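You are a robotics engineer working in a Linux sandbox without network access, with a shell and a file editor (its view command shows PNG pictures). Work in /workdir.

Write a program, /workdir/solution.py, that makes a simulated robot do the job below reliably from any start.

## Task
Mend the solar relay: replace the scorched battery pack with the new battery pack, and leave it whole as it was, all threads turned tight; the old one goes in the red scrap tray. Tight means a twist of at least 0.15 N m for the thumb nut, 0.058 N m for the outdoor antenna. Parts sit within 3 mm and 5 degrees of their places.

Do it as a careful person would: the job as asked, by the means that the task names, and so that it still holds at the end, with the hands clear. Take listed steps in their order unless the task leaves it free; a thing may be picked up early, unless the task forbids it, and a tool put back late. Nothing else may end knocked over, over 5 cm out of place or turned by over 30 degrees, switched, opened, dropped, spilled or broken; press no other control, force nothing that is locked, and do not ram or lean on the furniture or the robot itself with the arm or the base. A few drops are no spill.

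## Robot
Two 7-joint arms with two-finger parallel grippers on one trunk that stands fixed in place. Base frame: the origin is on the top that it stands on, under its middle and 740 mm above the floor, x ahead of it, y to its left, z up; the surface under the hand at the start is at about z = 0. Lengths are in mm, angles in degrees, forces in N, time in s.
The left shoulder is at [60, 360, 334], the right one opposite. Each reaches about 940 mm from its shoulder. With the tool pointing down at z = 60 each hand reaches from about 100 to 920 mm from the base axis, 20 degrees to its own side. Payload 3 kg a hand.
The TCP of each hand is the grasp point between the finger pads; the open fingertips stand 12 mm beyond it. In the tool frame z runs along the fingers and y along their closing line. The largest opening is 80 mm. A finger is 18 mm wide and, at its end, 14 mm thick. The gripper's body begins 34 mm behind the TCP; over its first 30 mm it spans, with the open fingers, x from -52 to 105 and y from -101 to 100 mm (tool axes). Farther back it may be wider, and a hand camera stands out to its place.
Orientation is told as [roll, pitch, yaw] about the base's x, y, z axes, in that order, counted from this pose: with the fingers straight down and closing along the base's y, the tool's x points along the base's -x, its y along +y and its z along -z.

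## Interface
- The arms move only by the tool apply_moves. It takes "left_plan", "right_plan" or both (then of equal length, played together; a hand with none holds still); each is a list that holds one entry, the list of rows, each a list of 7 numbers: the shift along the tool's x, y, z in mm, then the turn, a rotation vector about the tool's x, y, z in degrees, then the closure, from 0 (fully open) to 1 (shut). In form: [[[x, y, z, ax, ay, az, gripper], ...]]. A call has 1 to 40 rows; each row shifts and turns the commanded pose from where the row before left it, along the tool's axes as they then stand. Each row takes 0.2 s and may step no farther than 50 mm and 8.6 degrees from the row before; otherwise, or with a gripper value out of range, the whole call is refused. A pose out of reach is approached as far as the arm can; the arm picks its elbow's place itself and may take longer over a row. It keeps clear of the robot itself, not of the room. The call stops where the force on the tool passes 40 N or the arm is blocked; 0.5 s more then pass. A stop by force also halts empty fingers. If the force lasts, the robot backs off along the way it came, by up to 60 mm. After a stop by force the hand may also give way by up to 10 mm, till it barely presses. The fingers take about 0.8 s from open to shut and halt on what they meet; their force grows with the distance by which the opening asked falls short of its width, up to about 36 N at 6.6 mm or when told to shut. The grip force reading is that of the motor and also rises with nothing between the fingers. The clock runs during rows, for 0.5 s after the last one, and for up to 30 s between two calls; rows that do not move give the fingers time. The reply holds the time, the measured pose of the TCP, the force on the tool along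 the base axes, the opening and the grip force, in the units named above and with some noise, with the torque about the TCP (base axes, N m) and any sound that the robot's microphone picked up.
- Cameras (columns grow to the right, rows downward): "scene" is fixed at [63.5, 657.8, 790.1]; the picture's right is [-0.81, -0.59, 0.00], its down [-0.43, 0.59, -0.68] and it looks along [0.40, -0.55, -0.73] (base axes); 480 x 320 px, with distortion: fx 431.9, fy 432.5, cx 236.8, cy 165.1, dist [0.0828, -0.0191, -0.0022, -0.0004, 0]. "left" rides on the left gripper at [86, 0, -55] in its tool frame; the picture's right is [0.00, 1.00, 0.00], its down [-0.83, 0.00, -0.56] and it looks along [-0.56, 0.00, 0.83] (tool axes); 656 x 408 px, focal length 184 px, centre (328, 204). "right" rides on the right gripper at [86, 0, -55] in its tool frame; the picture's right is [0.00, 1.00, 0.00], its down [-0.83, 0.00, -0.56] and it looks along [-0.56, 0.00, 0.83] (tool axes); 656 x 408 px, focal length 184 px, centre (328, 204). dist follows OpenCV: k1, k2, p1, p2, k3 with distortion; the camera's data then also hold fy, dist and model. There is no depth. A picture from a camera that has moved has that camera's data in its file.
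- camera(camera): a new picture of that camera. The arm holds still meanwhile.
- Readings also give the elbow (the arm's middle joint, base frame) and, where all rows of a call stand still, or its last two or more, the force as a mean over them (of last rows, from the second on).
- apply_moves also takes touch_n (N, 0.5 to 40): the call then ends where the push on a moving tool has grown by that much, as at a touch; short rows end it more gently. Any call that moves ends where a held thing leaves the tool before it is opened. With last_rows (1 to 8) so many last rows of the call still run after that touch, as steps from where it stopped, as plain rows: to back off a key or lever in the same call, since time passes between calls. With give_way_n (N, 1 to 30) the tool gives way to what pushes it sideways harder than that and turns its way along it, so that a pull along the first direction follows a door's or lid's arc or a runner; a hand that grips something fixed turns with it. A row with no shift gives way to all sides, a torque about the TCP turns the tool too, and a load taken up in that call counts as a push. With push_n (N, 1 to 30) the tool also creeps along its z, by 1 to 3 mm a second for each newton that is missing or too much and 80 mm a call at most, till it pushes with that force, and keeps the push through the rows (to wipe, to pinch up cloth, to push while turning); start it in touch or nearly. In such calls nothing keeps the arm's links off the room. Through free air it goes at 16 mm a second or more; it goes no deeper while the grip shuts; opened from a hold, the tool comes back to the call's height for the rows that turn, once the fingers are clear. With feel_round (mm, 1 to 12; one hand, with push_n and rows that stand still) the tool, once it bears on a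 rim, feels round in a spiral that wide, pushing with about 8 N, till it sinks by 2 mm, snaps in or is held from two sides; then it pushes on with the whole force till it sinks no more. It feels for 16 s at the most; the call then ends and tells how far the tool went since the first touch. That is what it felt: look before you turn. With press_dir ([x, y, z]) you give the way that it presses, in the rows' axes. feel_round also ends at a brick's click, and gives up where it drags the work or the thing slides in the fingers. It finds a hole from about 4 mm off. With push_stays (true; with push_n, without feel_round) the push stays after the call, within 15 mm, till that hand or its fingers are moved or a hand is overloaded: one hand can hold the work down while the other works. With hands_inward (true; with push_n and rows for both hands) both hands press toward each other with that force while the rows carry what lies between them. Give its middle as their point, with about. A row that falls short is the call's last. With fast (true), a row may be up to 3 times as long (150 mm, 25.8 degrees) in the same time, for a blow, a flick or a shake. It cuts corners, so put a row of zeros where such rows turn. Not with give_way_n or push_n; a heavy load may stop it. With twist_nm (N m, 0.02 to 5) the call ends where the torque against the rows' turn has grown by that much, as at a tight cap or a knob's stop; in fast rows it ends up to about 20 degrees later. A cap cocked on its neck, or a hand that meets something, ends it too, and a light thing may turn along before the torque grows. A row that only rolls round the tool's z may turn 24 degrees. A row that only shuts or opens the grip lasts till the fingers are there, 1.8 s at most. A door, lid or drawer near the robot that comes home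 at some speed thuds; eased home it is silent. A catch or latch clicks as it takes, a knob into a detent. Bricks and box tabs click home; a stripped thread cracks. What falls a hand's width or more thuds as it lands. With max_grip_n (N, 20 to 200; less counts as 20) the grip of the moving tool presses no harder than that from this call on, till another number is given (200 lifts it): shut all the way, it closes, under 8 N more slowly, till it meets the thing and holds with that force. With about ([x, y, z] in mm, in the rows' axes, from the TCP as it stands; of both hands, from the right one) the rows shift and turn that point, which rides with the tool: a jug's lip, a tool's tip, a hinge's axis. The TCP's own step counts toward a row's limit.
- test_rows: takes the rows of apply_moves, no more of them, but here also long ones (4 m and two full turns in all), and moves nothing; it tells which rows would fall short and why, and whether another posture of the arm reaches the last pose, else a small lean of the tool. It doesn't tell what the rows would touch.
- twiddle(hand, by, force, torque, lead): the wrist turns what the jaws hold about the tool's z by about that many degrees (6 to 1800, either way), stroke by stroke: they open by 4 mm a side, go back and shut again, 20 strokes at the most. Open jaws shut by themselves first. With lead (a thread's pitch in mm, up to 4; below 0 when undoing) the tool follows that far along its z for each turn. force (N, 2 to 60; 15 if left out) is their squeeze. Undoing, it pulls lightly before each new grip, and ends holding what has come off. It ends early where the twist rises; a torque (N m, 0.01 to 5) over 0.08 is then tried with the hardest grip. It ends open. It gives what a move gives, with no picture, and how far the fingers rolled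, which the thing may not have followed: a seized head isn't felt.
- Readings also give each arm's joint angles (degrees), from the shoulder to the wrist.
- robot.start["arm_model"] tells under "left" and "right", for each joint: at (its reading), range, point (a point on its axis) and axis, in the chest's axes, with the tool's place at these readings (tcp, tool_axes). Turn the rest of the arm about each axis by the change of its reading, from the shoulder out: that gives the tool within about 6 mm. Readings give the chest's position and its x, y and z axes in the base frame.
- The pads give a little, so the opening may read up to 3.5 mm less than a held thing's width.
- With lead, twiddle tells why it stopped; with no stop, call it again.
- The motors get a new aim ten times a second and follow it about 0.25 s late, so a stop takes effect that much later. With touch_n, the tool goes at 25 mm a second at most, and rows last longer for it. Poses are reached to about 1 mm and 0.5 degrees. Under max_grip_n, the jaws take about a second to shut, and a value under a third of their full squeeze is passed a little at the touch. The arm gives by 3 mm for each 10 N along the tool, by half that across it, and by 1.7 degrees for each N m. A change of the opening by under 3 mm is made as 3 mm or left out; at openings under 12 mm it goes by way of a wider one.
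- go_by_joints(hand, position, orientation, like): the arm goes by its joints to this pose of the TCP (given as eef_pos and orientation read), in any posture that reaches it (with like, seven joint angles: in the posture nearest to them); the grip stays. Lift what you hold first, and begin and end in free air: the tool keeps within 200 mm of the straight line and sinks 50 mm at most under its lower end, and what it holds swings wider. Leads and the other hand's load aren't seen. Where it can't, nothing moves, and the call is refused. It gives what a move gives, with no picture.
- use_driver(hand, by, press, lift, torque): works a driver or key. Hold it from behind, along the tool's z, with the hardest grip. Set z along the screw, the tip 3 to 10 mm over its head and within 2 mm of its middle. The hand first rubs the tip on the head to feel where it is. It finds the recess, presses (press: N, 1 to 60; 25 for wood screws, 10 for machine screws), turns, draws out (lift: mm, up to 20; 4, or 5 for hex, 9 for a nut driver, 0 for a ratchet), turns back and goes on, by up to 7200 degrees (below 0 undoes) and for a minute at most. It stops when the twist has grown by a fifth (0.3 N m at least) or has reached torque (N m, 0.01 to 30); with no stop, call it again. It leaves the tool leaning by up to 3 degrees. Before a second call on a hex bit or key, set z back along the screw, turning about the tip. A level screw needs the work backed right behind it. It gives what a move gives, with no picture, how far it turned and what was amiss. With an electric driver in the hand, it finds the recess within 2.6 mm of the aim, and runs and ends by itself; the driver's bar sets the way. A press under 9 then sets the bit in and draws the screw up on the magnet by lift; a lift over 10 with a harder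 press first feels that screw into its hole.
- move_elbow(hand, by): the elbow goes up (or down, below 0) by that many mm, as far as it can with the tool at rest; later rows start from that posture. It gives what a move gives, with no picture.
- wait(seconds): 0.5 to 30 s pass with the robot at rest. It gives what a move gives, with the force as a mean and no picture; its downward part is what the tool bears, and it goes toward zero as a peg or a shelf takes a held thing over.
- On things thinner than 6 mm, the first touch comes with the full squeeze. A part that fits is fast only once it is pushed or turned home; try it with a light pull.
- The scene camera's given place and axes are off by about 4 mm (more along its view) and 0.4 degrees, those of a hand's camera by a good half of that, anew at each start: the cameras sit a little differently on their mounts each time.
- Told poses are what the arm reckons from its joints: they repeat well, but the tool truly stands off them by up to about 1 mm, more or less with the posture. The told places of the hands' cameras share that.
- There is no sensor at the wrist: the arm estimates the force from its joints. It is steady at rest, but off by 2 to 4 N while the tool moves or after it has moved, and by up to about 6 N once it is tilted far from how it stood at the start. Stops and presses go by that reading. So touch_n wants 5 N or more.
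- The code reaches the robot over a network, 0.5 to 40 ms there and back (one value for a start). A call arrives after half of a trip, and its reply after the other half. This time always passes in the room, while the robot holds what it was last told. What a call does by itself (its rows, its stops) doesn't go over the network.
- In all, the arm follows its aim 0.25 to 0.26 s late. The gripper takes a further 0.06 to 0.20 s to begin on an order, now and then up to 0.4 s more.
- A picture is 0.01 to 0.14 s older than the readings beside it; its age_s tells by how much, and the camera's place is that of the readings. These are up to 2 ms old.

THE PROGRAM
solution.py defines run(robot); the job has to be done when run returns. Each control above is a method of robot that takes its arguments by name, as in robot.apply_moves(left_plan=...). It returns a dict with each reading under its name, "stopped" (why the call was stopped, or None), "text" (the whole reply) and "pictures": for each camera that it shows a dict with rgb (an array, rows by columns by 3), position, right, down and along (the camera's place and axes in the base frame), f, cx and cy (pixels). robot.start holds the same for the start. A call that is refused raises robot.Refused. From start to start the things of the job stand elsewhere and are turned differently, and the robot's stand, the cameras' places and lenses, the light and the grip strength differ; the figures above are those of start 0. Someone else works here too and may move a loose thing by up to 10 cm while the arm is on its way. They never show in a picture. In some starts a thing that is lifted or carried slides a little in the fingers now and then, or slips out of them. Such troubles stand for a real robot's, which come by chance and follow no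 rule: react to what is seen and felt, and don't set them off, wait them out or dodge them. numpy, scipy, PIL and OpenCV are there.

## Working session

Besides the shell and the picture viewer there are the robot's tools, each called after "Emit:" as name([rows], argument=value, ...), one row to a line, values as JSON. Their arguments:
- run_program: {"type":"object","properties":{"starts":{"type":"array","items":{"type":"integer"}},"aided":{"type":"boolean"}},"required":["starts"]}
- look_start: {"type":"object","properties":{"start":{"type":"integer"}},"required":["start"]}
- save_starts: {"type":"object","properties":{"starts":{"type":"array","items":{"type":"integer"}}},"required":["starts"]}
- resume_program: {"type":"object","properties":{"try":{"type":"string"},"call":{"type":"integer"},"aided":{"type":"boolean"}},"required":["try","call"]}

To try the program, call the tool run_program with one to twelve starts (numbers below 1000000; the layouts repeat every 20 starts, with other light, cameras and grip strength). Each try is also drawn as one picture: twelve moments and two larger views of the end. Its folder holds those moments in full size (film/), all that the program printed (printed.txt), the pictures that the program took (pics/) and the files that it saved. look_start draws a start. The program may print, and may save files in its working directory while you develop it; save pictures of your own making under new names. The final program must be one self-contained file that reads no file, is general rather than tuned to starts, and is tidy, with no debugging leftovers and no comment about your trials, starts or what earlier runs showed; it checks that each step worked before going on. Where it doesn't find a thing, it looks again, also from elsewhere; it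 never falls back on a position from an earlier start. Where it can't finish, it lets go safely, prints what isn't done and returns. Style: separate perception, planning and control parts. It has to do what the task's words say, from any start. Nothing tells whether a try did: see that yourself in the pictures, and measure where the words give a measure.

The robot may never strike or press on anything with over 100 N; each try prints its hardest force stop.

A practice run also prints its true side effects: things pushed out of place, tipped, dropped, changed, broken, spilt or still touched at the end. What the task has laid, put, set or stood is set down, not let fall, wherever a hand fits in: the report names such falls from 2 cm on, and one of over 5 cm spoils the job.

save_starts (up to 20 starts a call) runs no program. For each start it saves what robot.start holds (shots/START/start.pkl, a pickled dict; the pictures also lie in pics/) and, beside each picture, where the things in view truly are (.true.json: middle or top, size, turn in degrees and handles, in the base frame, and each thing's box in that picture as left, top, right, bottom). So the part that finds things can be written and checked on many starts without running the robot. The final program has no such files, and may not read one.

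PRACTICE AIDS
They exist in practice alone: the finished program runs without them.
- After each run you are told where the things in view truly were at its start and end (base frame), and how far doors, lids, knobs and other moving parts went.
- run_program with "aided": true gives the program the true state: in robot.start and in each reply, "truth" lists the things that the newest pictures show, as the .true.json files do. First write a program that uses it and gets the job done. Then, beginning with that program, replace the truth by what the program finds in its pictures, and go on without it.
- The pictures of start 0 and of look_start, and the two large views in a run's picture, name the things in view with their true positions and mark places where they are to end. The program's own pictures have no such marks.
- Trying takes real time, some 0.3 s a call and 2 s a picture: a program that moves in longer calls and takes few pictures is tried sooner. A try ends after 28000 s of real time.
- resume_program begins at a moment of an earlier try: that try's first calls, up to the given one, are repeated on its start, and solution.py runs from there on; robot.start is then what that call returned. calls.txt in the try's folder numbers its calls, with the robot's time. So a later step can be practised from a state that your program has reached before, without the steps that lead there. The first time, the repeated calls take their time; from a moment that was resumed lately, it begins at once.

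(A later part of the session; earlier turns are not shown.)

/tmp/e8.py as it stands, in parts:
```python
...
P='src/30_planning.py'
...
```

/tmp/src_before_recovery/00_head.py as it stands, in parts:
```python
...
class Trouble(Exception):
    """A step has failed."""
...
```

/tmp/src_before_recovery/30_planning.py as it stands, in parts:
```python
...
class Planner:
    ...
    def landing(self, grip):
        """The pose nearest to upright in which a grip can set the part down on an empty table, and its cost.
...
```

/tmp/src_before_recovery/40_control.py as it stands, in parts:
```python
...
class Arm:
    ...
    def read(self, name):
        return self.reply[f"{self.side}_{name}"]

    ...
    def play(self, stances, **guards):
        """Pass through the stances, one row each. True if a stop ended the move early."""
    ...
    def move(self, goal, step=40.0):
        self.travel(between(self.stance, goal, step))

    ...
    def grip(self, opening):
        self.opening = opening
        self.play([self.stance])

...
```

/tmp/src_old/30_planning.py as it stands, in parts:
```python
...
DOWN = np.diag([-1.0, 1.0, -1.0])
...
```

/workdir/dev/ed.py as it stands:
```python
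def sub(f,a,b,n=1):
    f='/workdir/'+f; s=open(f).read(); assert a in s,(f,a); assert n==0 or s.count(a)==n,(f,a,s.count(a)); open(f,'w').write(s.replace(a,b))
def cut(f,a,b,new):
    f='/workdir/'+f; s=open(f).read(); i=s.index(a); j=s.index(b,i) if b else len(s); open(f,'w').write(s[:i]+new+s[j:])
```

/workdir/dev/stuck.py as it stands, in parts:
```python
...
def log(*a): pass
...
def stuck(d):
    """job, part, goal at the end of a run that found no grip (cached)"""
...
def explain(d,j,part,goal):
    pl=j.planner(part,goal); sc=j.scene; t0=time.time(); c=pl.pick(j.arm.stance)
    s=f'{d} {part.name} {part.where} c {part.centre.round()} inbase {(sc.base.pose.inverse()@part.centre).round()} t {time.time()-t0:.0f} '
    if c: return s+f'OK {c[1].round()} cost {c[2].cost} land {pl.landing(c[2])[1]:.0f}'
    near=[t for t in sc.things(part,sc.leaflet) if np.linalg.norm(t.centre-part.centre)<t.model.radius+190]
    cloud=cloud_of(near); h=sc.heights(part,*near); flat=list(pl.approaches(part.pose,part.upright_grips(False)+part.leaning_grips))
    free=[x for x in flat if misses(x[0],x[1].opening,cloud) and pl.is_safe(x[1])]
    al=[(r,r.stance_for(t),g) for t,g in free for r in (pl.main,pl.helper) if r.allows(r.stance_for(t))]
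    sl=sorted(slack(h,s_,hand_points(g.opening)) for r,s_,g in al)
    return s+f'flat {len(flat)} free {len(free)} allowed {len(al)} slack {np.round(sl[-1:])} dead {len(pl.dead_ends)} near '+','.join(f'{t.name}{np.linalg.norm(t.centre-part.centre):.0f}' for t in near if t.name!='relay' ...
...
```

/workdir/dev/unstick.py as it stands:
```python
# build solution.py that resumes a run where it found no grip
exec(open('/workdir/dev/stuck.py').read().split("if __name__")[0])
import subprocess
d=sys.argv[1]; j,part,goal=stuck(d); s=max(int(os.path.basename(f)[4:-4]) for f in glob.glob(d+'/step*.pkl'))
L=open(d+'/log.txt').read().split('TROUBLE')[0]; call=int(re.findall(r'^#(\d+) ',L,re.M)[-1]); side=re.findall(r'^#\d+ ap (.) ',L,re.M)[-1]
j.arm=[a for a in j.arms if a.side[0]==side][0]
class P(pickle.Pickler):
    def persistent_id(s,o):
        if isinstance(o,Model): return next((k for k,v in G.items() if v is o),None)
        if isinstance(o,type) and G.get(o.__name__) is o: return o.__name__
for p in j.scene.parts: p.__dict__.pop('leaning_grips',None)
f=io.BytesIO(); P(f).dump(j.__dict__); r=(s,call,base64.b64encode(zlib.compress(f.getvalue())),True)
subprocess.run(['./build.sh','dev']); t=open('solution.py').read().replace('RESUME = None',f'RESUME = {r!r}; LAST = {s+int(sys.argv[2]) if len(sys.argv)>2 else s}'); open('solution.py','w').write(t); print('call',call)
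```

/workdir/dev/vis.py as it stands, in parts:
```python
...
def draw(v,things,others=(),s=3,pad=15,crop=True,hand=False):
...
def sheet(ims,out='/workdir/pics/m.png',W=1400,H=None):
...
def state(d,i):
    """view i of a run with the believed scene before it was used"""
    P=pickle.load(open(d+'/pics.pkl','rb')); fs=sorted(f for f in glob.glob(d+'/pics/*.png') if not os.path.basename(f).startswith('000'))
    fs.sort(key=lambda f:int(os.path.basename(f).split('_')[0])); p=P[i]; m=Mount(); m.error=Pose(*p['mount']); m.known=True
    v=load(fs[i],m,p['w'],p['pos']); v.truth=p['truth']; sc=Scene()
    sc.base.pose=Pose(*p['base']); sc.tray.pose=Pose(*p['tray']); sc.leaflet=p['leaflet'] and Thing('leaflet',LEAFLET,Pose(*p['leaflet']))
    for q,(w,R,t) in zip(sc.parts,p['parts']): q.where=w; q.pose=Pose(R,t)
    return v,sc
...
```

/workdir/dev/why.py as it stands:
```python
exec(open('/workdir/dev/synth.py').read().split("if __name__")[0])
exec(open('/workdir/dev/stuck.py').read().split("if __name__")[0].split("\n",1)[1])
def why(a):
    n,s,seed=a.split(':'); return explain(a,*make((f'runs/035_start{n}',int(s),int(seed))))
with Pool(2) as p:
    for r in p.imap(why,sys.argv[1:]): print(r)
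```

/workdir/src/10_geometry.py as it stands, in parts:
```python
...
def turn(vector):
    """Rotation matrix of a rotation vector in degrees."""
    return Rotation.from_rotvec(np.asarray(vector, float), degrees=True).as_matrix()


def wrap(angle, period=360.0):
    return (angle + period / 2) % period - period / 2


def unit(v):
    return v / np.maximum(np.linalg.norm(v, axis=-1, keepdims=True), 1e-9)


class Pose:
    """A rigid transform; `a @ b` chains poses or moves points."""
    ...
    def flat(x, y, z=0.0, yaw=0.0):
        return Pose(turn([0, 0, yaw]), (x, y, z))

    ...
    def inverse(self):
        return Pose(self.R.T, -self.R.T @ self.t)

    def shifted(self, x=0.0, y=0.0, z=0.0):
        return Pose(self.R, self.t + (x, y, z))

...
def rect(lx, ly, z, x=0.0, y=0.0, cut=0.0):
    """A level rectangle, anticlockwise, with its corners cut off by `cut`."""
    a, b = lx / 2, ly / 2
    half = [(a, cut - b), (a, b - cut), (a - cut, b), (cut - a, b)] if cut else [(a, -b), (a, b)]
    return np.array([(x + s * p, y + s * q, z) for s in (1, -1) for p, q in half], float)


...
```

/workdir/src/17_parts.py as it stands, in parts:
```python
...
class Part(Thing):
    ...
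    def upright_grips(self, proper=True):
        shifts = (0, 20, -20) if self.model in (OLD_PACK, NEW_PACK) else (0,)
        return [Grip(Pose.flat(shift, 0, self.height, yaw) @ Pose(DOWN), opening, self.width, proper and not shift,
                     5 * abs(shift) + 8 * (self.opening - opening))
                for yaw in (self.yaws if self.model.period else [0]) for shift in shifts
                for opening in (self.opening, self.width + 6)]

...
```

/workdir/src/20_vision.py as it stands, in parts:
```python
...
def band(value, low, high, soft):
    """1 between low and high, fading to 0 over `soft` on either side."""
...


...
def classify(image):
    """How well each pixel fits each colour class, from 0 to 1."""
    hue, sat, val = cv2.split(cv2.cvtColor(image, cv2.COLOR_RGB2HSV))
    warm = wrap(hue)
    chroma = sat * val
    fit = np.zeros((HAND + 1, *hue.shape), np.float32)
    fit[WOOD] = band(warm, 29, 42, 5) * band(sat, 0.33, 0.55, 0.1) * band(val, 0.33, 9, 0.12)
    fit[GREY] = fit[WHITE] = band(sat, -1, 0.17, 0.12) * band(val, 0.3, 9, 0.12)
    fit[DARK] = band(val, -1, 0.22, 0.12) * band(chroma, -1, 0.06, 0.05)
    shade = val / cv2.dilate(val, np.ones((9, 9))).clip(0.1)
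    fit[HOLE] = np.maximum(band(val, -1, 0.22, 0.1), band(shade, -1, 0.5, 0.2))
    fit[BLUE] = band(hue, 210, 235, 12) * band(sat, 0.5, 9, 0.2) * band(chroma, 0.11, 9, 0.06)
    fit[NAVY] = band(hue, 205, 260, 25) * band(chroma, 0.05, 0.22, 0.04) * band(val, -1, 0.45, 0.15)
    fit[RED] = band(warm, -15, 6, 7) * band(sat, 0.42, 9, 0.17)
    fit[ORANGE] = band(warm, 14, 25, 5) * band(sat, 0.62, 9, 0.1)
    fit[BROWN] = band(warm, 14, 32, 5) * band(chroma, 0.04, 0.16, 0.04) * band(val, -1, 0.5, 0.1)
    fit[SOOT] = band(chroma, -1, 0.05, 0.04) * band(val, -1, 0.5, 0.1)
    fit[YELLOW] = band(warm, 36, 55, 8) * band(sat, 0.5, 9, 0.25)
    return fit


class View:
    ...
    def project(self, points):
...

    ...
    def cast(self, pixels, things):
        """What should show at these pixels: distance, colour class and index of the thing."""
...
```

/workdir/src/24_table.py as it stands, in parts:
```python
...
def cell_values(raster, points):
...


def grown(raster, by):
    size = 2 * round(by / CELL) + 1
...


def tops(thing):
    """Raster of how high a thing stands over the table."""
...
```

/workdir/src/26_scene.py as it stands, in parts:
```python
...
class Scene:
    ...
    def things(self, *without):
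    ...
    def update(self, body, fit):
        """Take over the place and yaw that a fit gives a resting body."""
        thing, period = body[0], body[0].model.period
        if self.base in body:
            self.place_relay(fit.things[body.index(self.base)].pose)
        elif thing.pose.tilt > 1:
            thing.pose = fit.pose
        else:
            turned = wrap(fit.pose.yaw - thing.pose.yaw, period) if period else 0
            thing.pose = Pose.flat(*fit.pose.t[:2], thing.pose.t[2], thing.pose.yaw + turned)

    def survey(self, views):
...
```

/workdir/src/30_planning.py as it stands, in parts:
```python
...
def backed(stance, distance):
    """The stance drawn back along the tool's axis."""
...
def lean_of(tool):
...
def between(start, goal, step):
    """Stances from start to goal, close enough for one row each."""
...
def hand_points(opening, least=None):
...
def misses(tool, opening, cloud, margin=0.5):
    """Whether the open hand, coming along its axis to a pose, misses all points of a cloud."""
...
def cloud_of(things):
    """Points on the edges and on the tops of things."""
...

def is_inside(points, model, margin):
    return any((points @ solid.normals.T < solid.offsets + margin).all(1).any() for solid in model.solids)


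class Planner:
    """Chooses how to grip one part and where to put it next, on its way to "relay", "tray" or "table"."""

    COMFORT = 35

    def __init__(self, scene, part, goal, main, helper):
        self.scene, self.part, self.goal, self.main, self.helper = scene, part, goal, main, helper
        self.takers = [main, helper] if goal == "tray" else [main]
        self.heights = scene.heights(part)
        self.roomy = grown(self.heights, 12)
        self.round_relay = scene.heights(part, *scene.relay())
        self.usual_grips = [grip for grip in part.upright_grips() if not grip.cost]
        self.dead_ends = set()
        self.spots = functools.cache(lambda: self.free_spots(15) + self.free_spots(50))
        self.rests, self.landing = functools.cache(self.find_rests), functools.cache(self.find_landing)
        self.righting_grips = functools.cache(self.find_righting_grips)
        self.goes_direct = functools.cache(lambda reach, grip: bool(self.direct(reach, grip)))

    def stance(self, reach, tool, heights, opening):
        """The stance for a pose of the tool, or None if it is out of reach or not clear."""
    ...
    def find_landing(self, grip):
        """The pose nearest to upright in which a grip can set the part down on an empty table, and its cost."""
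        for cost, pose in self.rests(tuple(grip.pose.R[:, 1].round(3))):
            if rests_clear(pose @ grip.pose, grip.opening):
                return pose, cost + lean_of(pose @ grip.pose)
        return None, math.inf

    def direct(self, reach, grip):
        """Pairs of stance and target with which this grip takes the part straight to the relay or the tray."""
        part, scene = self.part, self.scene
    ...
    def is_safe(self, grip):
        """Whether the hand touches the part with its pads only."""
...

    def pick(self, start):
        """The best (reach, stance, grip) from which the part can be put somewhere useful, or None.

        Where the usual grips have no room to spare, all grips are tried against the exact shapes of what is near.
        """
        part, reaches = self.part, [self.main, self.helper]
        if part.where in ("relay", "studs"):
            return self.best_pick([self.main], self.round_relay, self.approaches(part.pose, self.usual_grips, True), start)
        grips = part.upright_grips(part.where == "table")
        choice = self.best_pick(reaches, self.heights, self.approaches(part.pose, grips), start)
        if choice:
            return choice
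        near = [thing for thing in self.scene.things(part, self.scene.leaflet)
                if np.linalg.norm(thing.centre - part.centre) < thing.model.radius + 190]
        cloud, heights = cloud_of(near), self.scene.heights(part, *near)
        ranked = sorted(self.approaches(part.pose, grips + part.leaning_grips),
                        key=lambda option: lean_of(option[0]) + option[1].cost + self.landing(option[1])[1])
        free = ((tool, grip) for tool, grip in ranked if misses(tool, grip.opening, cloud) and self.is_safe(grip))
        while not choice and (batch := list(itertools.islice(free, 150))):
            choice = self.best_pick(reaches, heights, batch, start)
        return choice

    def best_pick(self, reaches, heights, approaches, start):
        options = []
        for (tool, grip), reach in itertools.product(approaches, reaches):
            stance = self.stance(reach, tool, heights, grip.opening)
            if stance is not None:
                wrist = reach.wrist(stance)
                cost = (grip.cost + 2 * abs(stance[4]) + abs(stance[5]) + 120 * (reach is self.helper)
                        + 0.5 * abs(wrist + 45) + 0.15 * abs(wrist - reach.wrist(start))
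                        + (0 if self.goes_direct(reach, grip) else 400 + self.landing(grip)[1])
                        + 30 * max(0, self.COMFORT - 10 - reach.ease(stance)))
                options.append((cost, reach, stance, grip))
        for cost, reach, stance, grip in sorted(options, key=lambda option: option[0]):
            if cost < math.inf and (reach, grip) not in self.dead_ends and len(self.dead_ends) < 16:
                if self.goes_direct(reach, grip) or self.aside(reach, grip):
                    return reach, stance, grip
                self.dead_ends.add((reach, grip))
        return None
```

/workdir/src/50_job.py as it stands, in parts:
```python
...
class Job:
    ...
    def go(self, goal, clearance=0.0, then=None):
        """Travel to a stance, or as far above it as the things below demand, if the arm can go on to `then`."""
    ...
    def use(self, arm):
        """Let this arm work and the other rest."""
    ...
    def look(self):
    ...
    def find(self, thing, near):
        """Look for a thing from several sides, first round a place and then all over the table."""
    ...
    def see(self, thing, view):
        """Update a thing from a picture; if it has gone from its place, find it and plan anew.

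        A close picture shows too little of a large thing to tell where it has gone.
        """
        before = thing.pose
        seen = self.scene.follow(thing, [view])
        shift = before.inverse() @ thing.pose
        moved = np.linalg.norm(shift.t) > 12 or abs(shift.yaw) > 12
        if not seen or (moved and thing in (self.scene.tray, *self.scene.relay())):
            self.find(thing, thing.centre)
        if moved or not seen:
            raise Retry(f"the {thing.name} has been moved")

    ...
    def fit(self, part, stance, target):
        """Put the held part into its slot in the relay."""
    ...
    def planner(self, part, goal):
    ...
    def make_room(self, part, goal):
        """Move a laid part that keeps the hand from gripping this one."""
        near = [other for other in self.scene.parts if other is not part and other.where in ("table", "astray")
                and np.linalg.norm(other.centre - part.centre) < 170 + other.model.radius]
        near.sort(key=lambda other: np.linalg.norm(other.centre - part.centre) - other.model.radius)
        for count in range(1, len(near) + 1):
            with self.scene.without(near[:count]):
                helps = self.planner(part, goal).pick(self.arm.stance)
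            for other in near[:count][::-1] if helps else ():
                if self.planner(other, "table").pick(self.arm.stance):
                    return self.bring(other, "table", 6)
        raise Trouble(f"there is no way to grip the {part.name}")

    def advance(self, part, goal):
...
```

```bash
cd /workdir && cut -c1-150 runs/041_start404/log.txt | grep -v "   gap\|test $" | sed -n '/^#225/,$p' | grep -v "^#.* ap" | head -30; cat > /tmp/v.py <<'E'
exec(open('/workdir/dev/vis.py').read())
d='runs/041_start404'; ims=[]
for i in (3,4,6,7,14,15):
    v,sc=state(d,i); p=sc.parts[1]
    im=draw(v,[p],s=2,pad=40); ims.append(im)
    c=np.clip(v.project(p.centre),0,v.size-1).astype(int); 
    _,col,own=v.cast(np.mgrid[0:656:2,0:408:2].reshape(2,-1).T.astype(float),[p]); px=np.mgrid[0:656:2,0:408:2].reshape(2,-1).T[(own==0)&(col==BLUE)]
    hsv=cv2.cvtColor(v.image,cv2.COLOR_RGB2HSV)[px[:,1],px[:,0]]; print(i,np.percentile(hsv,[15,50,85],axis=0).round(2).tolist(), v.fit[BLUE][px[:,1],px[:,0]].mean())
sheet(ims,H=300)
E
python3 /tmp/v.py
```

```text
#226 pic 15
   follow thumb nut q 0.27 e 0.53 n 100 moved [0.7, 0.2, 0.0] 13.4 tilt 0.0 ERR [0.9, 0.1, 0.0] - tilt 0
RETRY thumb nut
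  plan pick table True [333.2, 67.9, 14.5, 188.4, -0.0, 0.0] 0 24.4
#230 pic 16
   follow thumb nut q 0.58 e 0.78 n 100 moved [0.2, -0.2, 0.0] -25.6 tilt 0.0 ERR [0.4, -0.3, 0.0] - tilt 0
#233 pic 17
   follow thumb nut q 0.35 e 0.67 n 100 moved [0.7, -0.1, -0.0] -0.9 tilt 0.0 ERR [1.0, -0.5, 0.0] - tilt 0
  plan put table [332.0, 68.0, 14.5, 195.0, -0.0, 0.0] 0.0
#237 pic 18
   held thumb nut q 0.51 e 0.87 n 100 moved [-0.0, -0.2, -0.5] -0.0 tilt 0.1 ERR [-0.5, 0.0, -0.7] - tilt 0
   in hand [-0.0, 0.2, 15.0] [-0.0, -0.1, 0.1]
   touch True -0.57
#242 pic 19
   follow thumb nut q 0.6 e 0.81 n 100 moved [0.4, -0.2, 0.0] -2.5 tilt 0.0 ERR [0.4, -0.2, 0.0] - tilt 0
  settled table [332.4, 67.8, 0.0] 0.0
TROUBLE enough
3 [[31.19, 0.42, 0.46], [32.19, 0.44, 0.48], [33.09, 0.47, 0.5]] 0.0
4 [[32.81, 0.38, 0.57], [33.99, 0.39, 0.62], [34.94, 0.41, 0.65]] 0.0
6 [[33.62, 0.4, 0.55], [34.74, 0.44, 0.56], [35.55, 0.46, 0.6]] 0.0
7 [[34.57, 0.36, 0.65], [35.96, 0.37, 0.67], [37.19, 0.39, 0.7]] 0.0
14 [[31.47, 0.39, 0.48], [33.01, 0.41, 0.52], [35.02, 0.44, 0.55]] 0.04754728
15 [[30.94, 0.32, 0.3], [33.56, 0.4, 0.43], [35.99, 0.42, 0.54]] 0.0
```

View /workdir/pics/m.png

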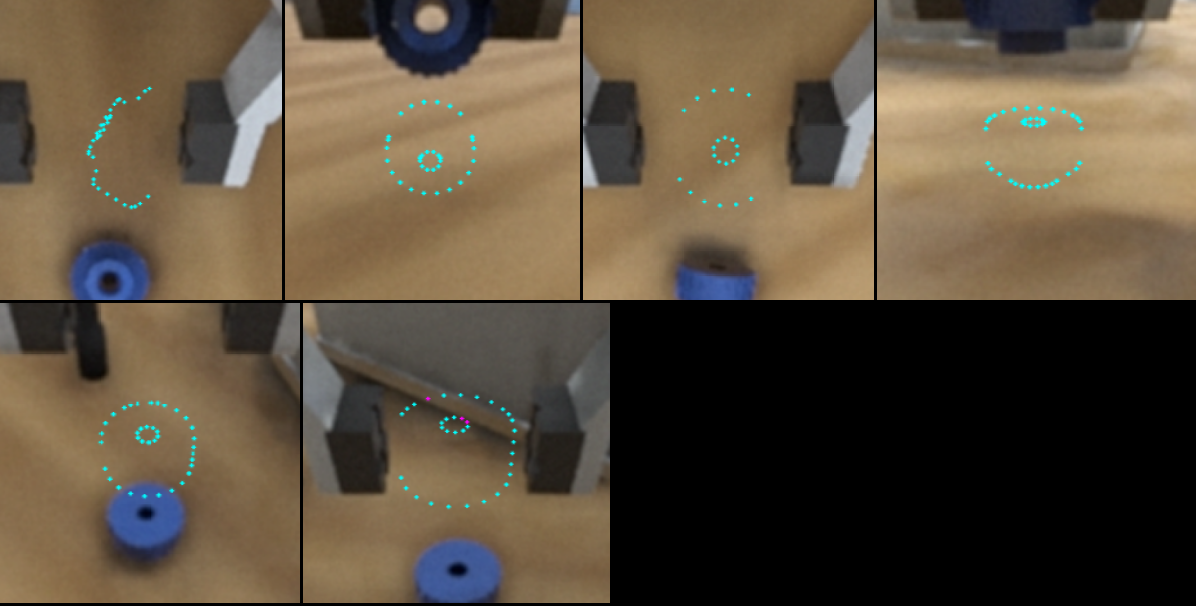

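```bash
cd /workdir && ls runs/041_start404/pics | head -8; python3 - <<'E'
exec(open('/workdir/dev/ed.py').read())
sub('dev/vis.py',"fs.sort(key=lambda f:int(os.path.basename(f).split('_')[0])); p=P[i];","fs.sort(key=lambda f:int(os.path.basename(f).split('_')[0])); fs=fs[-len(P):]; p=P[i];")
E
python3 /tmp/v.py
```

```text
190_right.json
190_right.png
196_right.json
196_right.png
199_right.json
199_right.png
202_right.json
202_right.png
3 [[222.64, 0.15, 0.11], [227.17, 0.38, 0.18], [238.04, 0.55, 0.31]] 0.2664394
4 [[33.1, 0.3, 0.24], [227.43, 0.48, 0.32], [232.38, 0.59, 0.64]] 0.60702085
6 [[224.95, 0.13, 0.15], [230.07, 0.32, 0.22], [237.52, 0.42, 0.24]] 0.12728618
7 [[222.23, 0.24, 0.2], [233.41, 0.35, 0.27], [252.29, 0.48, 0.79]] 0.36269587
14 [[222.38, 0.34, 0.25], [223.66, 0.55, 0.56], [235.35, 0.58, 0.6]] 0.76040566
15 [[224.49, 0.3, 0.2], [228.12, 0.42, 0.39], [242.22, 0.46, 0.45]] 0.4386644
```

View /workdir/pics/m.png

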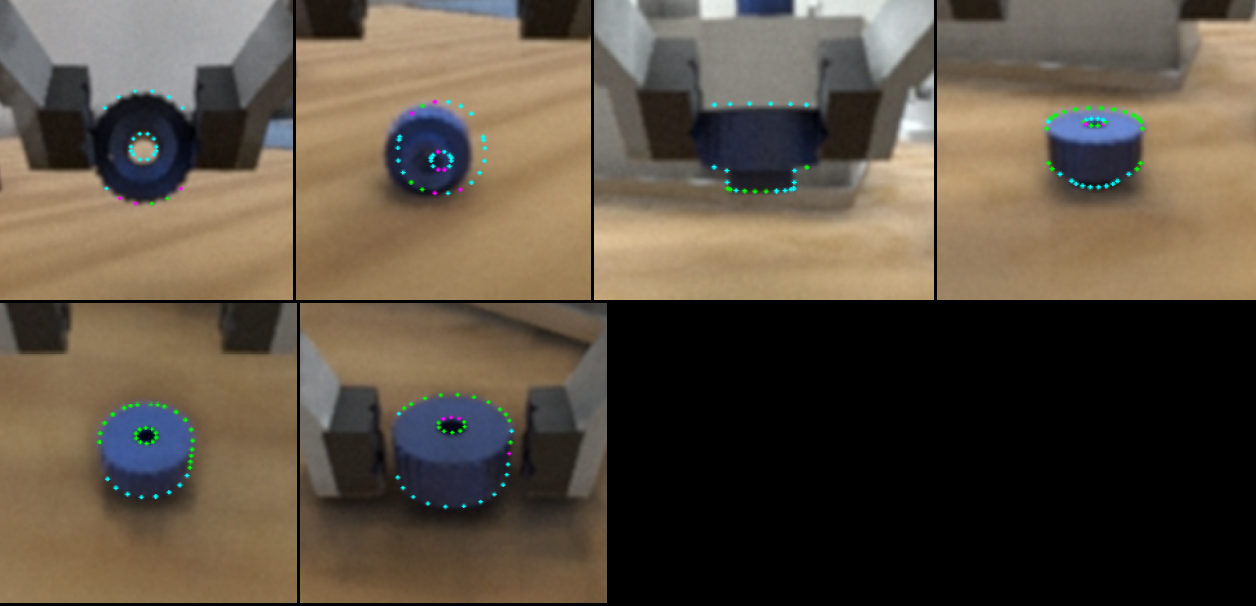

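```bash
cd /workdir && cat dev/reg.py dev/loc.sh dev/loc.py; cat src/22_search.py | sed -n 8,140p
```

```text
# regression: refit each resting/held small part in saved pictures
exec(open('/workdir/dev/vis.py').read())
from multiprocessing import Pool
import collections
def log(*a): pass
def report(*a): pass
NAMES=sys.argv[1].split(',')
TN={'thumb nut':'thumb nut','sleeve':'sleeve','antenna':'antenna','cover':'solar cover','board':'board','clamp':'clamp','old pack':'scorched','new pack':'new batt'}
HALF={'cover':37.5,'new pack':10,'old pack':10,'board':6,'sleeve':7,'clamp':7.5,'thumb nut':8,'antenna':48}
def one(d):
    P=pickle.load(open(d+'/pics.pkl','rb')); out=[]
    for i,p in enumerate(P):
        if 'parts' not in p or i<8 or not p['truth']: continue
        near=[k for k,(w,R,t) in enumerate(p['parts']) if w and np.linalg.norm(t[:2]-p['pos'][:2])<12 and p['pos'][2]-t[2]<150]
        near=[k for k in near if relay_parts()[k].name in NAMES]
        if not near: continue
        v,sc=state(d,i)
        for k in near:
            q=sc.parts[k]; ts=[t for t in v.truth if TN[q.name] in t['name'] and 'centre' in t and np.linalg.norm(np.array(t['centre'])-q.centre)<8]
            if not ts or (q.name=='sleeve' and q.where=='relay' and sc.parts[4].where=='relay'): continue
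            o=sc.things(q); held=q.where=='hand'
            f=fit_pose([q],[v],o,ROUND_IN_HAND if held else SEATED if q.where=='relay' else RESTING,v.hand.pose.R if held else None,(4,3,2,2) if q.where=='relay' else (7,4,2.5,2))
            out.append(((q.name,q.where,'close' if p['pos'][2]-q.pose.t[2]<q.height+10 else 'far'),f.quality,f.edges,f.area,*(v.hand.pose.R.T@(f.pose@(0,0,HALF[q.name])-ts[0]['centre']))))
    return out
with Pool(2) as p: R=sum(p.map(one,sys.argv[2:]),[])
for k in sorted({r[0] for r in R}):
    a=np.array([r[1:] for r in R if r[0]==k]); np.set_printoptions(precision=2,suppress=True)
    print(k,len(a),'q,e,a med',np.median(a[:,:3],0),'min',a[:,:3].min(0),'err',a[:,3:].mean(0),'sd',a[:,3:].std(0))
#!/bin/sh
n="$1"; shift
OMP_NUM_THREADS=1 python3 dev/loc.py "$n" "$@" | awk '/^runs/{h=$0} /cands/{c=$2" "$3" "$4" "$5" "$6" "$7} /^  [01]/{print substr(h,6), $0, "|", c}' | cut -c1-170
exec(open('/workdir/dev/landings.py').read().split("if __name__")[0])
from multiprocessing import Pool
def one(r):
    d,name,stp,k,at,pics,t,base=r; out=[]
    G['log']=lambda *a: out.append('     '+' '.join(map(str,a))) if 'cands' in a[0] else None; G['report']=lambda *a: None
    P=pickle.load(open(d+'/pics.pkl','rb'))
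    for stage in (0,1):
        ps=[i+3*stage for i in pics]
        if ps[-1]>=len(P) or 'parts' not in P[ps[-1]]: break
        if stage and (not t or np.linalg.norm((np.array(P[ps[0]]['pos'])-t['centre'])[:2])>90 or P[ps[0]]['pos'][2]>205): break
        vs,sc,part=lost_state(d,ps,name); t0=time.time()
        if stage==0: part.where=None; idx=sc.parts.index(part)
        else: part=sc.parts[idx]; part.pose,part.where=was
        ok=sc.locate(part,vs,at if not stage else mid,260 if not stage else 40); mid=part.centre; was=part.pose,part.where
        out.append(f'  {stage} {ok} {part.where} err {part.centre-t["centre"] if t else None} tilt {part.pose.tilt:.0f} true {t and t["tilt"]} {time.time()-t0:.0f}s')
    return f'{d} {name} S{stp}\n'+'\n'.join(out)
R=[r for d in sys.argv[2:] for r in landings(d) if sys.argv[1] in r[1]]
with Pool(2) as p:
    for s in p.imap(one,sorted(R,key=lambda r:r[1])): print(s)
def probes(things):
    """Sample points for a quick test of a pose: places, normals, colour classes and weights.

    Points with a negative weight lie just outside the outline, where the main colour has to end.
    """
    random = np.random.default_rng(0)
    points, normals, colours = [], [], []
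    solids = [(thing.pose, solid) for thing in things for solid in thing.model.solids]
    areas = [[np.linalg.norm(np.cross(f, np.roll(f, -1, 0)).sum(0)) for f in s.faces] for _, s in solids]
    density = 1500 / sum(map(sum, areas))
    for (pose, solid), sizes in zip(solids, areas):
        for index, (face, normal) in enumerate(zip(solid.faces, solid.normals @ pose.R.T)):
            if normal[2] > -0.3:
                n = random.poisson(sizes[index] * density * (0.4 + max(0, normal[2])))
                local = random.dirichlet(np.full(len(face), 1.5 / len(face)), n) @ face
                local += 0.1 * (face.mean(0) - local)
                points.append(pose @ local)
                normals.append(np.tile(normal, (n, 1)))
                colours.append(solid.colour_at(local, np.full(n, index == 1)))
    points, normals, colours = np.vstack(points), np.vstack(normals), np.concatenate(colours)
    bare = colours < ANY
    for pose, solid in solids:
        bare &= ((pose.inverse() @ (points + 2 * normals)) @ solid.normals.T > solid.offsets).any(1)
    chosen, weights = [], []
    for colour in np.unique(colours[bare]):
        own = random.permutation(np.flatnonzero(bare & (colours == colour)))
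        chosen += list(own[:24])
        weights += [len(own) ** 0.3 / len(own[:24])] * len(own[:24])
    body = things[0].pose @ things[0].model.corners
    angles = np.arange(12) * np.pi / 6
    outward = np.c_[np.cos(angles), np.sin(angles), np.zeros(12)]
    planes = ConvexHull(body[:, :2]).equations
    slope = outward[:, :2] @ planes[:, :2].T
    reach = np.where(slope > 1e-6, -planes[:, 2] / np.maximum(slope, 1e-6), np.inf).min(1)
    foot = outward * (reach + 4 + 0.06 * things[0].model.radius)[:, None]
    return (np.vstack([points[chosen], foot, foot + (0, 0, body[:, 2].max())]),
            np.vstack([normals[chosen], outward, -outward]),
            np.r_[colours[chosen], np.full(24, things[0].model.colour)], np.r_[weights, np.full(24, -1.0)])


def usable_pixels(view, others, colour):
    """Mask of the pixels that show neither the hand nor a known thing that could be mistaken."""
    columns, rows = view.size // 4
    pixels = np.mgrid[:rows, :columns][::-1].reshape(2, -1).T * 4 + 1.5
    _, colours, owner = view.cast(pixels, others)

    def enlarged(mask):
        mask = cv2.dilate(mask.reshape(rows, columns).astype(np.uint8), np.ones((2, 2), np.uint8))
        return cv2.resize(mask, tuple(int(n) for n in view.size), interpolation=cv2.INTER_NEAREST) > 0

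    printed = [i for i, thing in enumerate(others) if thing.model is LEAFLET]
    hidden = enlarged((colours == HAND) | (colours == colour) | np.isin(owner, printed))
    if colour == WHITE:
        bright = (view.image.max(2) * 200).clip(0, 255).astype(np.uint8)
        hidden |= enlarged(colours == GREY) & (cv2.absdiff(bright, cv2.medianBlur(bright, 41)) < 20)
    return ~hidden


def look_up(view, layer, points):
    """Values of a per-pixel layer where these points show; 0 outside the picture."""
    pixels = view.project(points)
    index = np.clip(np.rint(pixels), 0, view.size - 1).astype(int)
    return layer[index[..., 1], index[..., 0]] * view.contains(pixels)


def quick_scores(probe, places, yaw, views, masks):
    """How well the sample points match the pictures at each place, for one yaw."""
    points, normals, colours, weights = probe
    R = turn([0, 0, yaw]).T
    points, normals = (places[:, None] + points @ R).astype(np.float32), normals @ R
    total, seen = np.zeros(len(places)), np.zeros(len(places))
    for view, mask in zip(views, masks):
        facing = ((view.camera.t - points) * normals).sum(-1) > 0
        valid = facing & look_up(view, mask, points)
        match = view.fit_at(colours, view.project(points)) * valid
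        inner, outer = np.maximum(weights, 0), np.maximum(-weights, 0)
        share = (valid @ inner) / np.maximum(facing @ inner, 1e-6)
        score = match @ inner / np.maximum(valid @ inner, 1e-6) - 0.6 * (match @ outer) / np.maximum(valid @ outer, 1)
        total += score * share ** 2
        seen += share ** 2
    return total / (seen + 0.3)


def square(middle, span, step):
    """Places on the table round a middle."""
    grid = np.mgrid[-span:span:step, -span:span:step].reshape(2, -1).T + middle[:2]
    return np.c_[grid, np.zeros(len(grid))]


def search(things, views, others, middle, span, ways=None, lift=None, spread=RESTING, tries=5):
    """Look for `things`, one rigid body, up to `span` from a place. Returns the fits, the best first.

    ways: poses in which it may lie, if not as now. lift: raises places on the table to where it may rest.
    """
    model = things[0].model
    step = max(3.5, model.radius / 10)
    grid = lift(square(middle, span, step)) if lift else square(middle, span, step)
    masks = [usable_pixels(view, others, model.colour) for view in views]
    blurred = [cv2.blur(view.fit[model.colour] * mask, (5, 5)) for view, mask in zip(views, masks)]
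    guesses = []
    for lying in ways or [Pose.flat(0, 0, things[0].pose.t[2])]:
        body = [t.at(lying @ things[0].pose.inverse() @ t.pose) for t in things]
        probe = probes(body)
        main = probe[0][(probe[2] == model.colour) & (probe[3] > 0)]
        spots = grid[:, None] + (main[:8] - main.mean(0)) * 0.3 + main.mean(0)
        hits = sum(look_up(view, layer, spots).mean(1) for view, layer in zip(views, blurred))
        share = hits / (0.3 + sum(look_up(view, mask, spots).mean(1) for view, mask in zip(views, masks)))
        yaws = np.arange(0, max(1, model.period if abs(lying.R[2, 2]) > 0.99 else 360), 10)
        likely = np.argsort(-share)[:45000 // len(yaws)]
        places = grid[likely[share[likely] > 0.12]]
        if not len(places):
            continue
        scores = np.array([quick_scores(probe, places, yaw, views, masks) for yaw in yaws])
        for rank in range(tries):
            i, j = np.unravel_index(scores.argmax(), scores.shape)
            close = places[j] + np.mgrid[-2:3, -2:3, :1].reshape(3, -1).T * step / 3
            fine = {yaw: quick_scores(probe, close, yaw, views, masks) for yaw in yaws[i] + np.arange(-6, 7, 3)}
            yaw = max(fine, key=lambda y: fine[y].max())
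            place = Pose.flat(*close[fine[yaw].argmax()], yaw)
            guesses.append((fine[yaw].max() * (1 if rank else 1.2), [t.at(place @ t.pose) for t in body]))
            near = np.linalg.norm(places - places[j], axis=1) < 0.6 * model.radius
            scores[np.ix_(np.abs(wrap(yaws - yaws[i], 10 * len(yaws))) < 45, near)] = -1
    guesses.sort(key=lambda guess: -guess[0])
    fits = [fit_pose(body, views, others, spread, reaches=(6, 4, 3, 2))
            for score, body in guesses[:tries + 3 * len(ways or ())] if score > 0.45 * guesses[0][0] > 0]
    return sorted(fits, key=lambda fit: -fit.quality)
```

```bash
cd /workdir && export OMP_NUM_THREADS=1; R="runs/039_start40[1356] runs/035_start20? runs/035_start23[0-3]"; python3 dev/reg.py "thumb nut,new pack" $R; python3 - <<'E'
exec(open('/workdir/dev/ed.py').read())
sub('src/20_vision.py',"fit[BLUE] = band(hue, 210, 235, 12) * band(sat, 0.5, 9, 0.2) * band(chroma, 0.11, 9, 0.06)","fit[BLUE] = band(hue, 210, 240, 14) * band(sat, 0.42, 9, 0.22) * band(chroma, 0.1, 9, 0.075)")
E
python3 dev/reg.py "thumb nut,new pack" $R
```

```text
('new pack', 'hand', 'close') 17 q,e,a med [0.84 0.93 0.91] min [0.55 0.79 0.7 ] err [ 0.1  -0.23  0.23] sd [0.59 0.38 0.28]
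('new pack', 'relay', 'far') 81 q,e,a med [0.52 0.73 0.69] min [0. 0. 0.] err [-0.28 -0.07  0.43] sd [0.52 0.44 0.49]
('new pack', 'studs', 'close') 1 q,e,a med [0.78 0.88 0.89] min [0.78 0.88 0.89] err [-0.52  0.26 -0.27] sd [0. 0. 0.]
('new pack', 'studs', 'far') 1 q,e,a med [0.86 0.92 0.94] min [0.86 0.92 0.94] err [-0.02  0.29 -0.27] sd [0. 0. 0.]
('new pack', 'table', 'close') 14 q,e,a med [0.77 0.87 0.87] min [0.48 0.67 0.71] err [ 0.19 -0.1   0.  ] sd [0.64 0.41 0.  ]
('new pack', 'table', 'far') 17 q,e,a med [0.83 0.95 0.85] min [0.7  0.87 0.78] err [ 0.38 -0.14 -0.  ] sd [0.5  0.37 0.01]
('thumb nut', 'astray', 'far') 4 q,e,a med [0.88 0.93 0.95] min [0.82 0.89 0.93] err [ 0.07 -0.2   0.1 ] sd [0.21 0.29 0.01]
('thumb nut', 'hand', 'close') 43 q,e,a med [0.87 1.   0.91] min [0.52 0.73 0.57] err [-0.13 -0.01  0.03] sd [0.49 0.38 0.39]
('thumb nut', 'relay', 'close') 44 q,e,a med [0.87 0.94 0.95] min [0.67 0.73 0.81] err [-0.53 -0.15  0.31] sd [0.44 0.42 0.23]
('thumb nut', 'relay', 'far') 40 q,e,a med [0.88 0.97 0.92] min [0.7  0.83 0.84] err [-0.42 -0.02  0.43] sd [0.42 0.35 0.28]
('thumb nut', 'studs', 'close') 4 q,e,a med [0.86 0.91 0.95] min [0.86 0.91 0.95] err [-0.26 -0.04  0.19] sd [0.14 0.3  0.01]
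('thumb nut', 'studs', 'far') 8 q,e,a med [0.89 0.97 0.92] min [0.88 0.97 0.89] err [-0.08  0.05  0.33] sd [0.42 0.34 0.08]
('thumb nut', 'table', 'close') 21 q,e,a med [0.72 0.82 0.86] min [0.32 0.63 0.48] err [-0.08 -0.12 -0.01] sd [0.43 0.37 0.03]
('thumb nut', 'table', 'far') 47 q,e,a med [0.77 0.89 0.87] min [0.59 0.75 0.77] err [-0.05 -0.07 -0.01] sd [0.36 0.36 0.01]
('new pack', 'hand', 'close') 17 q,e,a med [0.86 0.94 0.92] min [0.72 0.89 0.78] err [ 0.1  -0.23  0.23] sd [0.59 0.38 0.28]
('new pack', 'relay', 'far') 81 q,e,a med [0.56 0.73 0.77] min [0. 0. 0.] err [-0.17 -0.08  0.36] sd [0.61 0.47 0.49]
('new pack', 'studs', 'close') 1 q,e,a med [0.75 0.82 0.91] min [0.75 0.82 0.91] err [-0.47  0.24 -0.27] sd [0. 0. 0.]
('new pack', 'studs', 'far') 1 q,e,a med [0.83 0.87 0.95] min [0.83 0.87 0.95] err [-0.03  0.3  -0.27] sd [0. 0. 0.]
('new pack', 'table', 'close') 14 q,e,a med [0.83 0.9  0.91] min [0.65 0.77 0.79] err [ 0.18 -0.1   0.  ] sd [0.63 0.41 0.  ]
('new pack', 'table', 'far') 17 q,e,a med [0.88 0.98 0.9 ] min [0.73 0.88 0.82] err [ 0.37 -0.14 -0.  ] sd [0.49 0.37 0.01]
('thumb nut', 'astray', 'far') 4 q,e,a med [0.86 0.89 0.96] min [0.73 0.77 0.95] err [ 0.04 -0.2   0.1 ] sd [0.23 0.3  0.01]
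('thumb nut', 'hand', 'close') 43 q,e,a med [0.93 1.   0.95] min [0.73 0.82 0.81] err [-0.13 -0.01  0.03] sd [0.49 0.38 0.39]
('thumb nut', 'relay', 'close') 44 q,e,a med [0.93 0.95 0.98] min [0.76 0.77 0.94] err [-0.54 -0.15  0.31] sd [0.44 0.42 0.24]
('thumb nut', 'relay', 'far') 40 q,e,a med [0.92 0.97 0.96] min [0.85 0.88 0.92] err [-0.42 -0.02  0.43] sd [0.42 0.35 0.28]
('thumb nut', 'studs', 'close') 4 q,e,a med [0.88 0.91 0.97] min [0.83 0.86 0.97] err [-0.27 -0.03  0.19] sd [0.15 0.31 0.01]
('thumb nut', 'studs', 'far') 8 q,e,a med [0.94 0.99 0.96] min [0.92 0.97 0.94] err [-0.08  0.05  0.33] sd [0.42 0.34 0.08]
('thumb nut', 'table', 'close') 21 q,e,a med [0.81 0.88 0.92] min [0.44 0.66 0.66] err [-0.08 -0.11 -0.01] sd [0.43 0.37 0.03]
('thumb nut', 'table', 'far') 47 q,e,a med [0.85 0.92 0.92] min [0.58 0.71 0.8 ] err [-0.05 -0.06 -0.01] sd [0.36 0.36 0.01]
```

```bash
cd /workdir && python3 - <<'E'
exec(open('/workdir/dev/ed.py').read())
cut('src/30_planning.py','    def pick(self','    def best_pick','''    def pick(self, start):
        """The best (reach, stance, grip) from which the part can be put somewhere useful, or None."""
        part = self.part
        if part.where in ("relay", "studs"):
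            approaches = self.approaches(part.pose, self.usual_grips, in_slot=True)
            return self.best_pick([self.main], self.round_relay, approaches, start)
        approaches = self.approaches(part.pose, part.upright_grips(part.where == "table"))
        return self.best_pick(self.reaches, self.heights, approaches, start) or self.tight_pick(part.pose, start)

    def close_up(self):
        """The exact shapes of the things near the part, as a cloud, and the heights of all else."""
        near = [thing for thing in self.scene.things(self.part, self.scene.leaflet)
                if np.linalg.norm(thing.centre - self.part.centre) < thing.model.radius + 250]
        return cloud_of(near), self.scene.heights(self.part, *near)

    def tight_pick(self, pose, start):
        """Where the usual grips have no room to spare, try all grips against the exact shapes."""
        part, choice = self.part, None
        cloud, heights = self.close_up()
        ranked = sorted(self.approaches(pose, part.upright_grips(part.where == "table") + part.leaning_grips),
                        key=lambda option: lean_of(option[0]) + option[1].cost + self.landing(option[1])[1])
        free = ((tool, grip) for tool, grip in ranked if misses(tool, grip.opening, cloud) and self.is_safe(grip))
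        while not choice and (batch := list(itertools.islice(free, 150))):
            choice = self.best_pick(self.reaches, heights, batch, start)
        return choice

''')
open('/workdir/src/30_planning.py','a').write('''    # ----- how to free it -----

    def shove(self, start):
        """(reach, first stance, last stance) of a push with shut fingers after which the part can be gripped."""
        part = self.part
        skin = part.pose @ part.model.skin
        surface = np.max([tops(thing) for thing in self.scene.things(part)], axis=0)
        cloud, heights = self.close_up()
        for length, heading in itertools.product((35, 70, 110), range(0, 360, 20)):
            steps = np.outer(np.linspace(0, length, length // 8), turn([0, 0, heading])[:, 0])
            end = part.pose.shifted(*steps[-1] * 0.8)
            if (cell_values(surface, skin + steps[1:, None]) > skin[:, 2] + 1).any():
                continue
            if not cell_values(grown(np.uint8(self.scene.wood), 60), end.t):
                continue
            pushes = ((reach, *[self.stance(reach, tool.shifted(*step), heights, 0) for step in (steps[0], steps[-1])])
                      for tool in behind(skin, part.centre, heading)
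                      if all(misses(tool.shifted(*step), 0, cloud) for step in steps) for reach in self.reaches)
            push = next((push for push in pushes if push[1] is not None and push[2] is not None), None)
            if push and self.tight_pick(end, start):
                return push
        return None


''')
sub('src/30_planning.py','''        return None


    # ----- how to free it''','''        return None

    # ----- how to free it''')
sub('src/30_planning.py','''def is_inside(''','''def behind(skin, centre, heading):
    """Poses of the tool with the shut fingertips just behind a body that is to be pushed along a heading."""
    for lean, yaw in itertools.product((0, 15, -15, 30, -30, 45, -45), (0, 180, 90, 270)):
        R = turn([0, 0, heading + yaw]) @ DOWN @ turn([0, lean, 0])
        low = skin[:, 2].min() + 2 - (hand_points(0) @ R[2]).min()
        tips = R @ (0, 0, 12)
        start = Pose.flat(*(centre - tips)[:2], low, heading)
        tools = (Pose(R, start @ (-back, 0, 0)) for back in range(12, 90, 2))
        yield from itertools.islice((tool for tool in tools if misses(tool, 0, skin, 2)), 1)


def is_inside(''')
sub('src/30_planning.py','''        self.takers = [main, helper] if goal == "tray" else [main]
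''','''        self.reaches = [main, helper]
        self.takers = self.reaches if goal == "tray" else [main]
''')
sub('src/50_job.py','''        raise Trouble(f"there is no way to grip the {part.name}")
''','''        self.shove(part, goal)

    def shove(self, part, goal):
        """Push a part out of a corner with the shut fingers."""
        push = part.where in ("table", "astray") and self.planner(part, goal).shove(self.arm.stance)
        if not push:
            raise Trouble(f"there is no way to grip the {part.name}")
        reach, first, last = push
        log("  plan shove", first, last)  # DEV
        self.use(self.main if reach is self.main.reach else self.helper)
        arm = self.arm
        arm.opening = 0
        self.go(backed(first, 45), 15, first)
        self.see(part, self.look())
        arm.move(backed(first, 45))
        if arm.play(between(arm.stance, first, 5), touch_n=7) or arm.play(between(first, last, 4), touch_n=6):
            reach.refused.append(first)
        arm.move(np.r_[arm.stance[:3] - 4 * unit(last - first)[:3], arm.stance[3:]])
        arm.move(backed(arm.stance, 45), 15)
        arm.grip(part.opening)
        part.where = None
        self.find(part, last)
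''')
sub('src/26_scene.py','''        elif thing.pose.tilt > 1:
            thing.pose = fit.pose
        else:
            turned = wrap(fit.pose.yaw - thing.pose.yaw, period) if period else 0
            thing.pose = Pose.flat(*fit.pose.t[:2], thing.pose.t[2], thing.pose.yaw + turned)
''','''        elif 1 < thing.pose.tilt < 179:
            thing.pose = fit.pose
        else:
            turned = wrap(fit.pose.yaw - thing.pose.yaw, period) if period else 0
            thing.pose = Pose(turn([0, 0, turned]) @ thing.pose.R, (*fit.pose.t[:2], thing.pose.t[2]))
''')
sub('src/50_job.py','''        shift = before.inverse() @ thing.pose
        moved = np.linalg.norm(shift.t) > 12 or abs(shift.yaw) > 12
''','''        moved = np.linalg.norm(thing.pose.t - before.t) > 12 or abs((thing.pose @ before.inverse()).yaw) > 12
''')
sub('dev/stuck.py',"    near=[t for t in sc.things","    t0=time.time(); sh=pl.shove(j.arm.stance); s+=f'SHOVE {sh and np.round(sh[1:]).tolist()} t {time.time()-t0:.0f} '\n    near=[t for t in sc.things")
E
export OMP_NUM_THREADS=1; python3 dev/stuck.py runs/039_start40{6,7}; python3 dev/why.py 207:18:1018 230:18:6018 231:18:7018 237:14:10014 232:5:8005 228:5:5005 231:5:7005 233:5:9005 222:8:3008 238:10:11010 207:10:1010 | cut -c1-260
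```

```text
runs/039_start406 sleeve astray c [376.  78.  18.] inbase [-34.  28.  18.] t 4 SHOVE None t 0 flat 15912 free 16 allowed 32 slack [-7.] dead 0 near tray255,antenna167,thumb nut199,thumb nut139,cover258,board193,sleeve107
runs/039_start407 antenna astray c [ 384. -183.    6.] inbase [ -0. 130.   6.] t 1 SHOVE [[415.0, -183.0, 16.0, -0.0, -0.0, 15.0], [380.0, -183.0, 16.0, 0.0, -0.0, 15.0]] t 6 flat 1808 free 382 allowed 748 slack [0.] dead 0 near tray250
207:18:1018 antenna astray c [ 353. -158.    6.] inbase [-18.  93.   6.] t 1 SHOVE None t 6 flat 1786 free 0 allowed 0 slack [] dead 0 near tray249,old pack227
230:18:6018 antenna astray c [473.  42.   6.] inbase [ -85. -105.    6.] t 1 SHOVE [[474.0, 39.0, 50.0, -60.0, -0.0, -45.0], [457.0, 70.0, 50.0, -60.0, -0.0, -45.0]] t 2 flat 1790 free 378 allowed 378 slack [-17.] dead 0 near 
231:18:7018 antenna astray c [438.  62.   6.] inbase [11. 91.  6.] t 1 SHOVE [[434.0, 24.0, 16.0, 170.0, -0.0, -15.0], [446.0, 93.0, 16.0, 170.0, -0.0, -15.0]] t 4 flat 1784 free 40 allowed 80 slack [-74.] dead 0 near 
237:14:10014 board astray c [420. 142.   6.] inbase [-194.  -46.    6.] t 58 SHOVE None t 58 flat 2332 free 1920 allowed 1988 slack [10.] dead 16 near thumb nut183,thumb nut191,cover274
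232:5:8005 board astray c [318.  42.  22.] inbase [-9. 39. 22.] t 28 SHOVE None t 0 flat 3575 free 113 allowed 115 slack [31.] dead 16 near antenna109,thumb nut151,thumb nut179,new pack188
228:5:5005 board astray c [401. 155.  56.] inbase [13. 16. 56.] t 1 SHOVE None t 54 flat 1376 free 276 allowed 552 slack [52.] dead 16 near tray272,antenna150,thumb nut166,thumb nut161,cover245
231:5:7005 board astray c [383.  68.  22.] inbase [14. 35. 22.] t 48 SHOVE None t 5 flat 5518 free 40 allowed 56 slack [21.] dead 16 near antenna98,thumb nut160,thumb nut195,cover225
233:5:9005 board astray c [322.  29.  13.] inbase [17. 75. 13.] t 1 SHOVE None t 1 flat 1701 free 0 allowed 0 slack [] dead 0 near antenna72,thumb nut92,thumb nut197
222:8:3008 clamp astray c [301.  56.  37.] inbase [-14.  20.  37.] t 1 SHOVE [[287.0, 62.0, 69.0, 30.0, -0.0, -45.0], [305.0, 31.0, 69.0, 30.0, -0.0, -45.0]] t 1 flat 1280 free 0 allowed 0 slack [] dead 0 near tray224,antenna116,thumb nut160,thumb nut161,cover
238:10:11010 new pack astray c [386. 256.  10.] inbase [-189.   -5.   10.] t 63 SHOVE None t 92 flat 4980 free 4130 allowed 7174 slack [15.] dead 16 near thumb nut64,sleeve156,sleeve101
207:10:1010 new pack astray c [341. 149.  10.] inbase [-291.  -31.   10.] t 37 SHOVE None t 152 flat 4980 free 4774 allowed 6348 slack [15.] dead 16 near thumb nut132,cover232,board145,sleeve184,sleeve170
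```

```bash
cd /workdir && python3 - <<'E'
exec(open('/workdir/dev/ed.py').read())
cut('src/30_planning.py','def behind','def is_inside','''def behind(skin, centre, heading):
    """Poses of the tool with the shut fingertips just behind a body that is to be pushed along a heading."""
    for lean, yaw in itertools.product((0, 15, -15, 30, -30, 45, -45), (0, 180, 90, 270)):
        R = turn([0, 0, heading + yaw]) @ DOWN @ turn([0, lean, 0])
        tips = rect(18, 28, 12) @ R.T
        start = Pose.flat(*(centre - tips.mean(0))[:2], skin[:, 2].min() + 2 - tips[:, 2].min(), heading)
        tools = (Pose(R, start @ (-back, 0, 0)) for back in range(12, 90, 2))
        yield from itertools.islice((tool for tool in tools if misses(tool, 0, skin, 2)), 1)


''')
sub('src/30_planning.py',"        while not choice and (batch","        while not choice and len(self.dead_ends) < self.PATIENCE and (batch")
sub('src/30_planning.py',"and len(self.dead_ends) < 16:","and len(self.dead_ends) < self.PATIENCE:")
sub('src/30_planning.py',"    COMFORT = 35\n","    COMFORT, PATIENCE = 35, 16\n")
E
export OMP_NUM_THREADS=1; python3 dev/why.py 230:18:6018 222:8:3008 | cut -c1-260;  python3 dev/unstick.py runs/039_start407
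```

```text
230:18:6018 antenna astray c [473.  42.   6.] inbase [ -85. -105.    6.] t 1 SHOVE None t 3 flat 1790 free 378 allowed 378 slack [-17.] dead 0 near 
222:8:3008 clamp astray c [301.  56.  37.] inbase [-14.  20.  37.] t 1 SHOVE None t 0 flat 1280 free 0 allowed 0 slack [] dead 0 near tray224,antenna116,thumb nut160,thumb nut161,cover260,sleeve130,sleeve136,new pack177
2266 solution.py
call 78
```

Emit:
resume_program(try="039_start407", call=78, aided=true)

```text
start 407: the program ran to its end; ended at 417 s after 237 calls; force stops 0; side effects: none; picture: runs/042_start407/film.png
truly, at the start (base frame, mm): relay base middle [262.0, -135.0, 38.0], turned -112.0 degrees; solar cover middle [262.0, -135.0, 47.0], turned -112.0 degrees; new battery pack middle [338.0, 163.0, 10.0], turned 31.0 degrees; thumb nut middle [279.0, -94.0, 75.0], turned -112.0 degrees; thumb nut middle [246.0, -176.0, 75.0], turned -112.0 degrees; outdoor antenna middle [312.0, -80.0, 115.0], turned -112.0 degrees; red scrap tray top [227.0, -377.0, 4.0], turned -103.0 degrees; leaflet middle [559.0, -13.0, 133.0], turned -90.0 degrees; red scrap tray middle [227.0, -377.0, 12.0], turned -103.0 degrees
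truly, at the end (base frame, mm): relay base middle [263.0, -135.0, 38.0], turned -112.0 degrees; solar cover middle [263.0, -135.0, 47.0], turned -112.0 degrees; new battery pack middle [338.0, 163.0, 10.0], turned 31.0 degrees; thumb nut middle [279.0, -94.0, 75.0], turned -112.0 degrees; thumb nut middle [246.0, -176.0, 75.0], turned -112.0 degrees; outdoor antenna middle [220.0, 84.0, 6.0], turned -23.0 degrees; red scrap tray top [227.0, -377.0, 4.0], turned -103.0 degrees
Not done: the antenna could not be moved; the antenna is not in the relay; the old pack is not in the tray; the new pack is not in the relay
```

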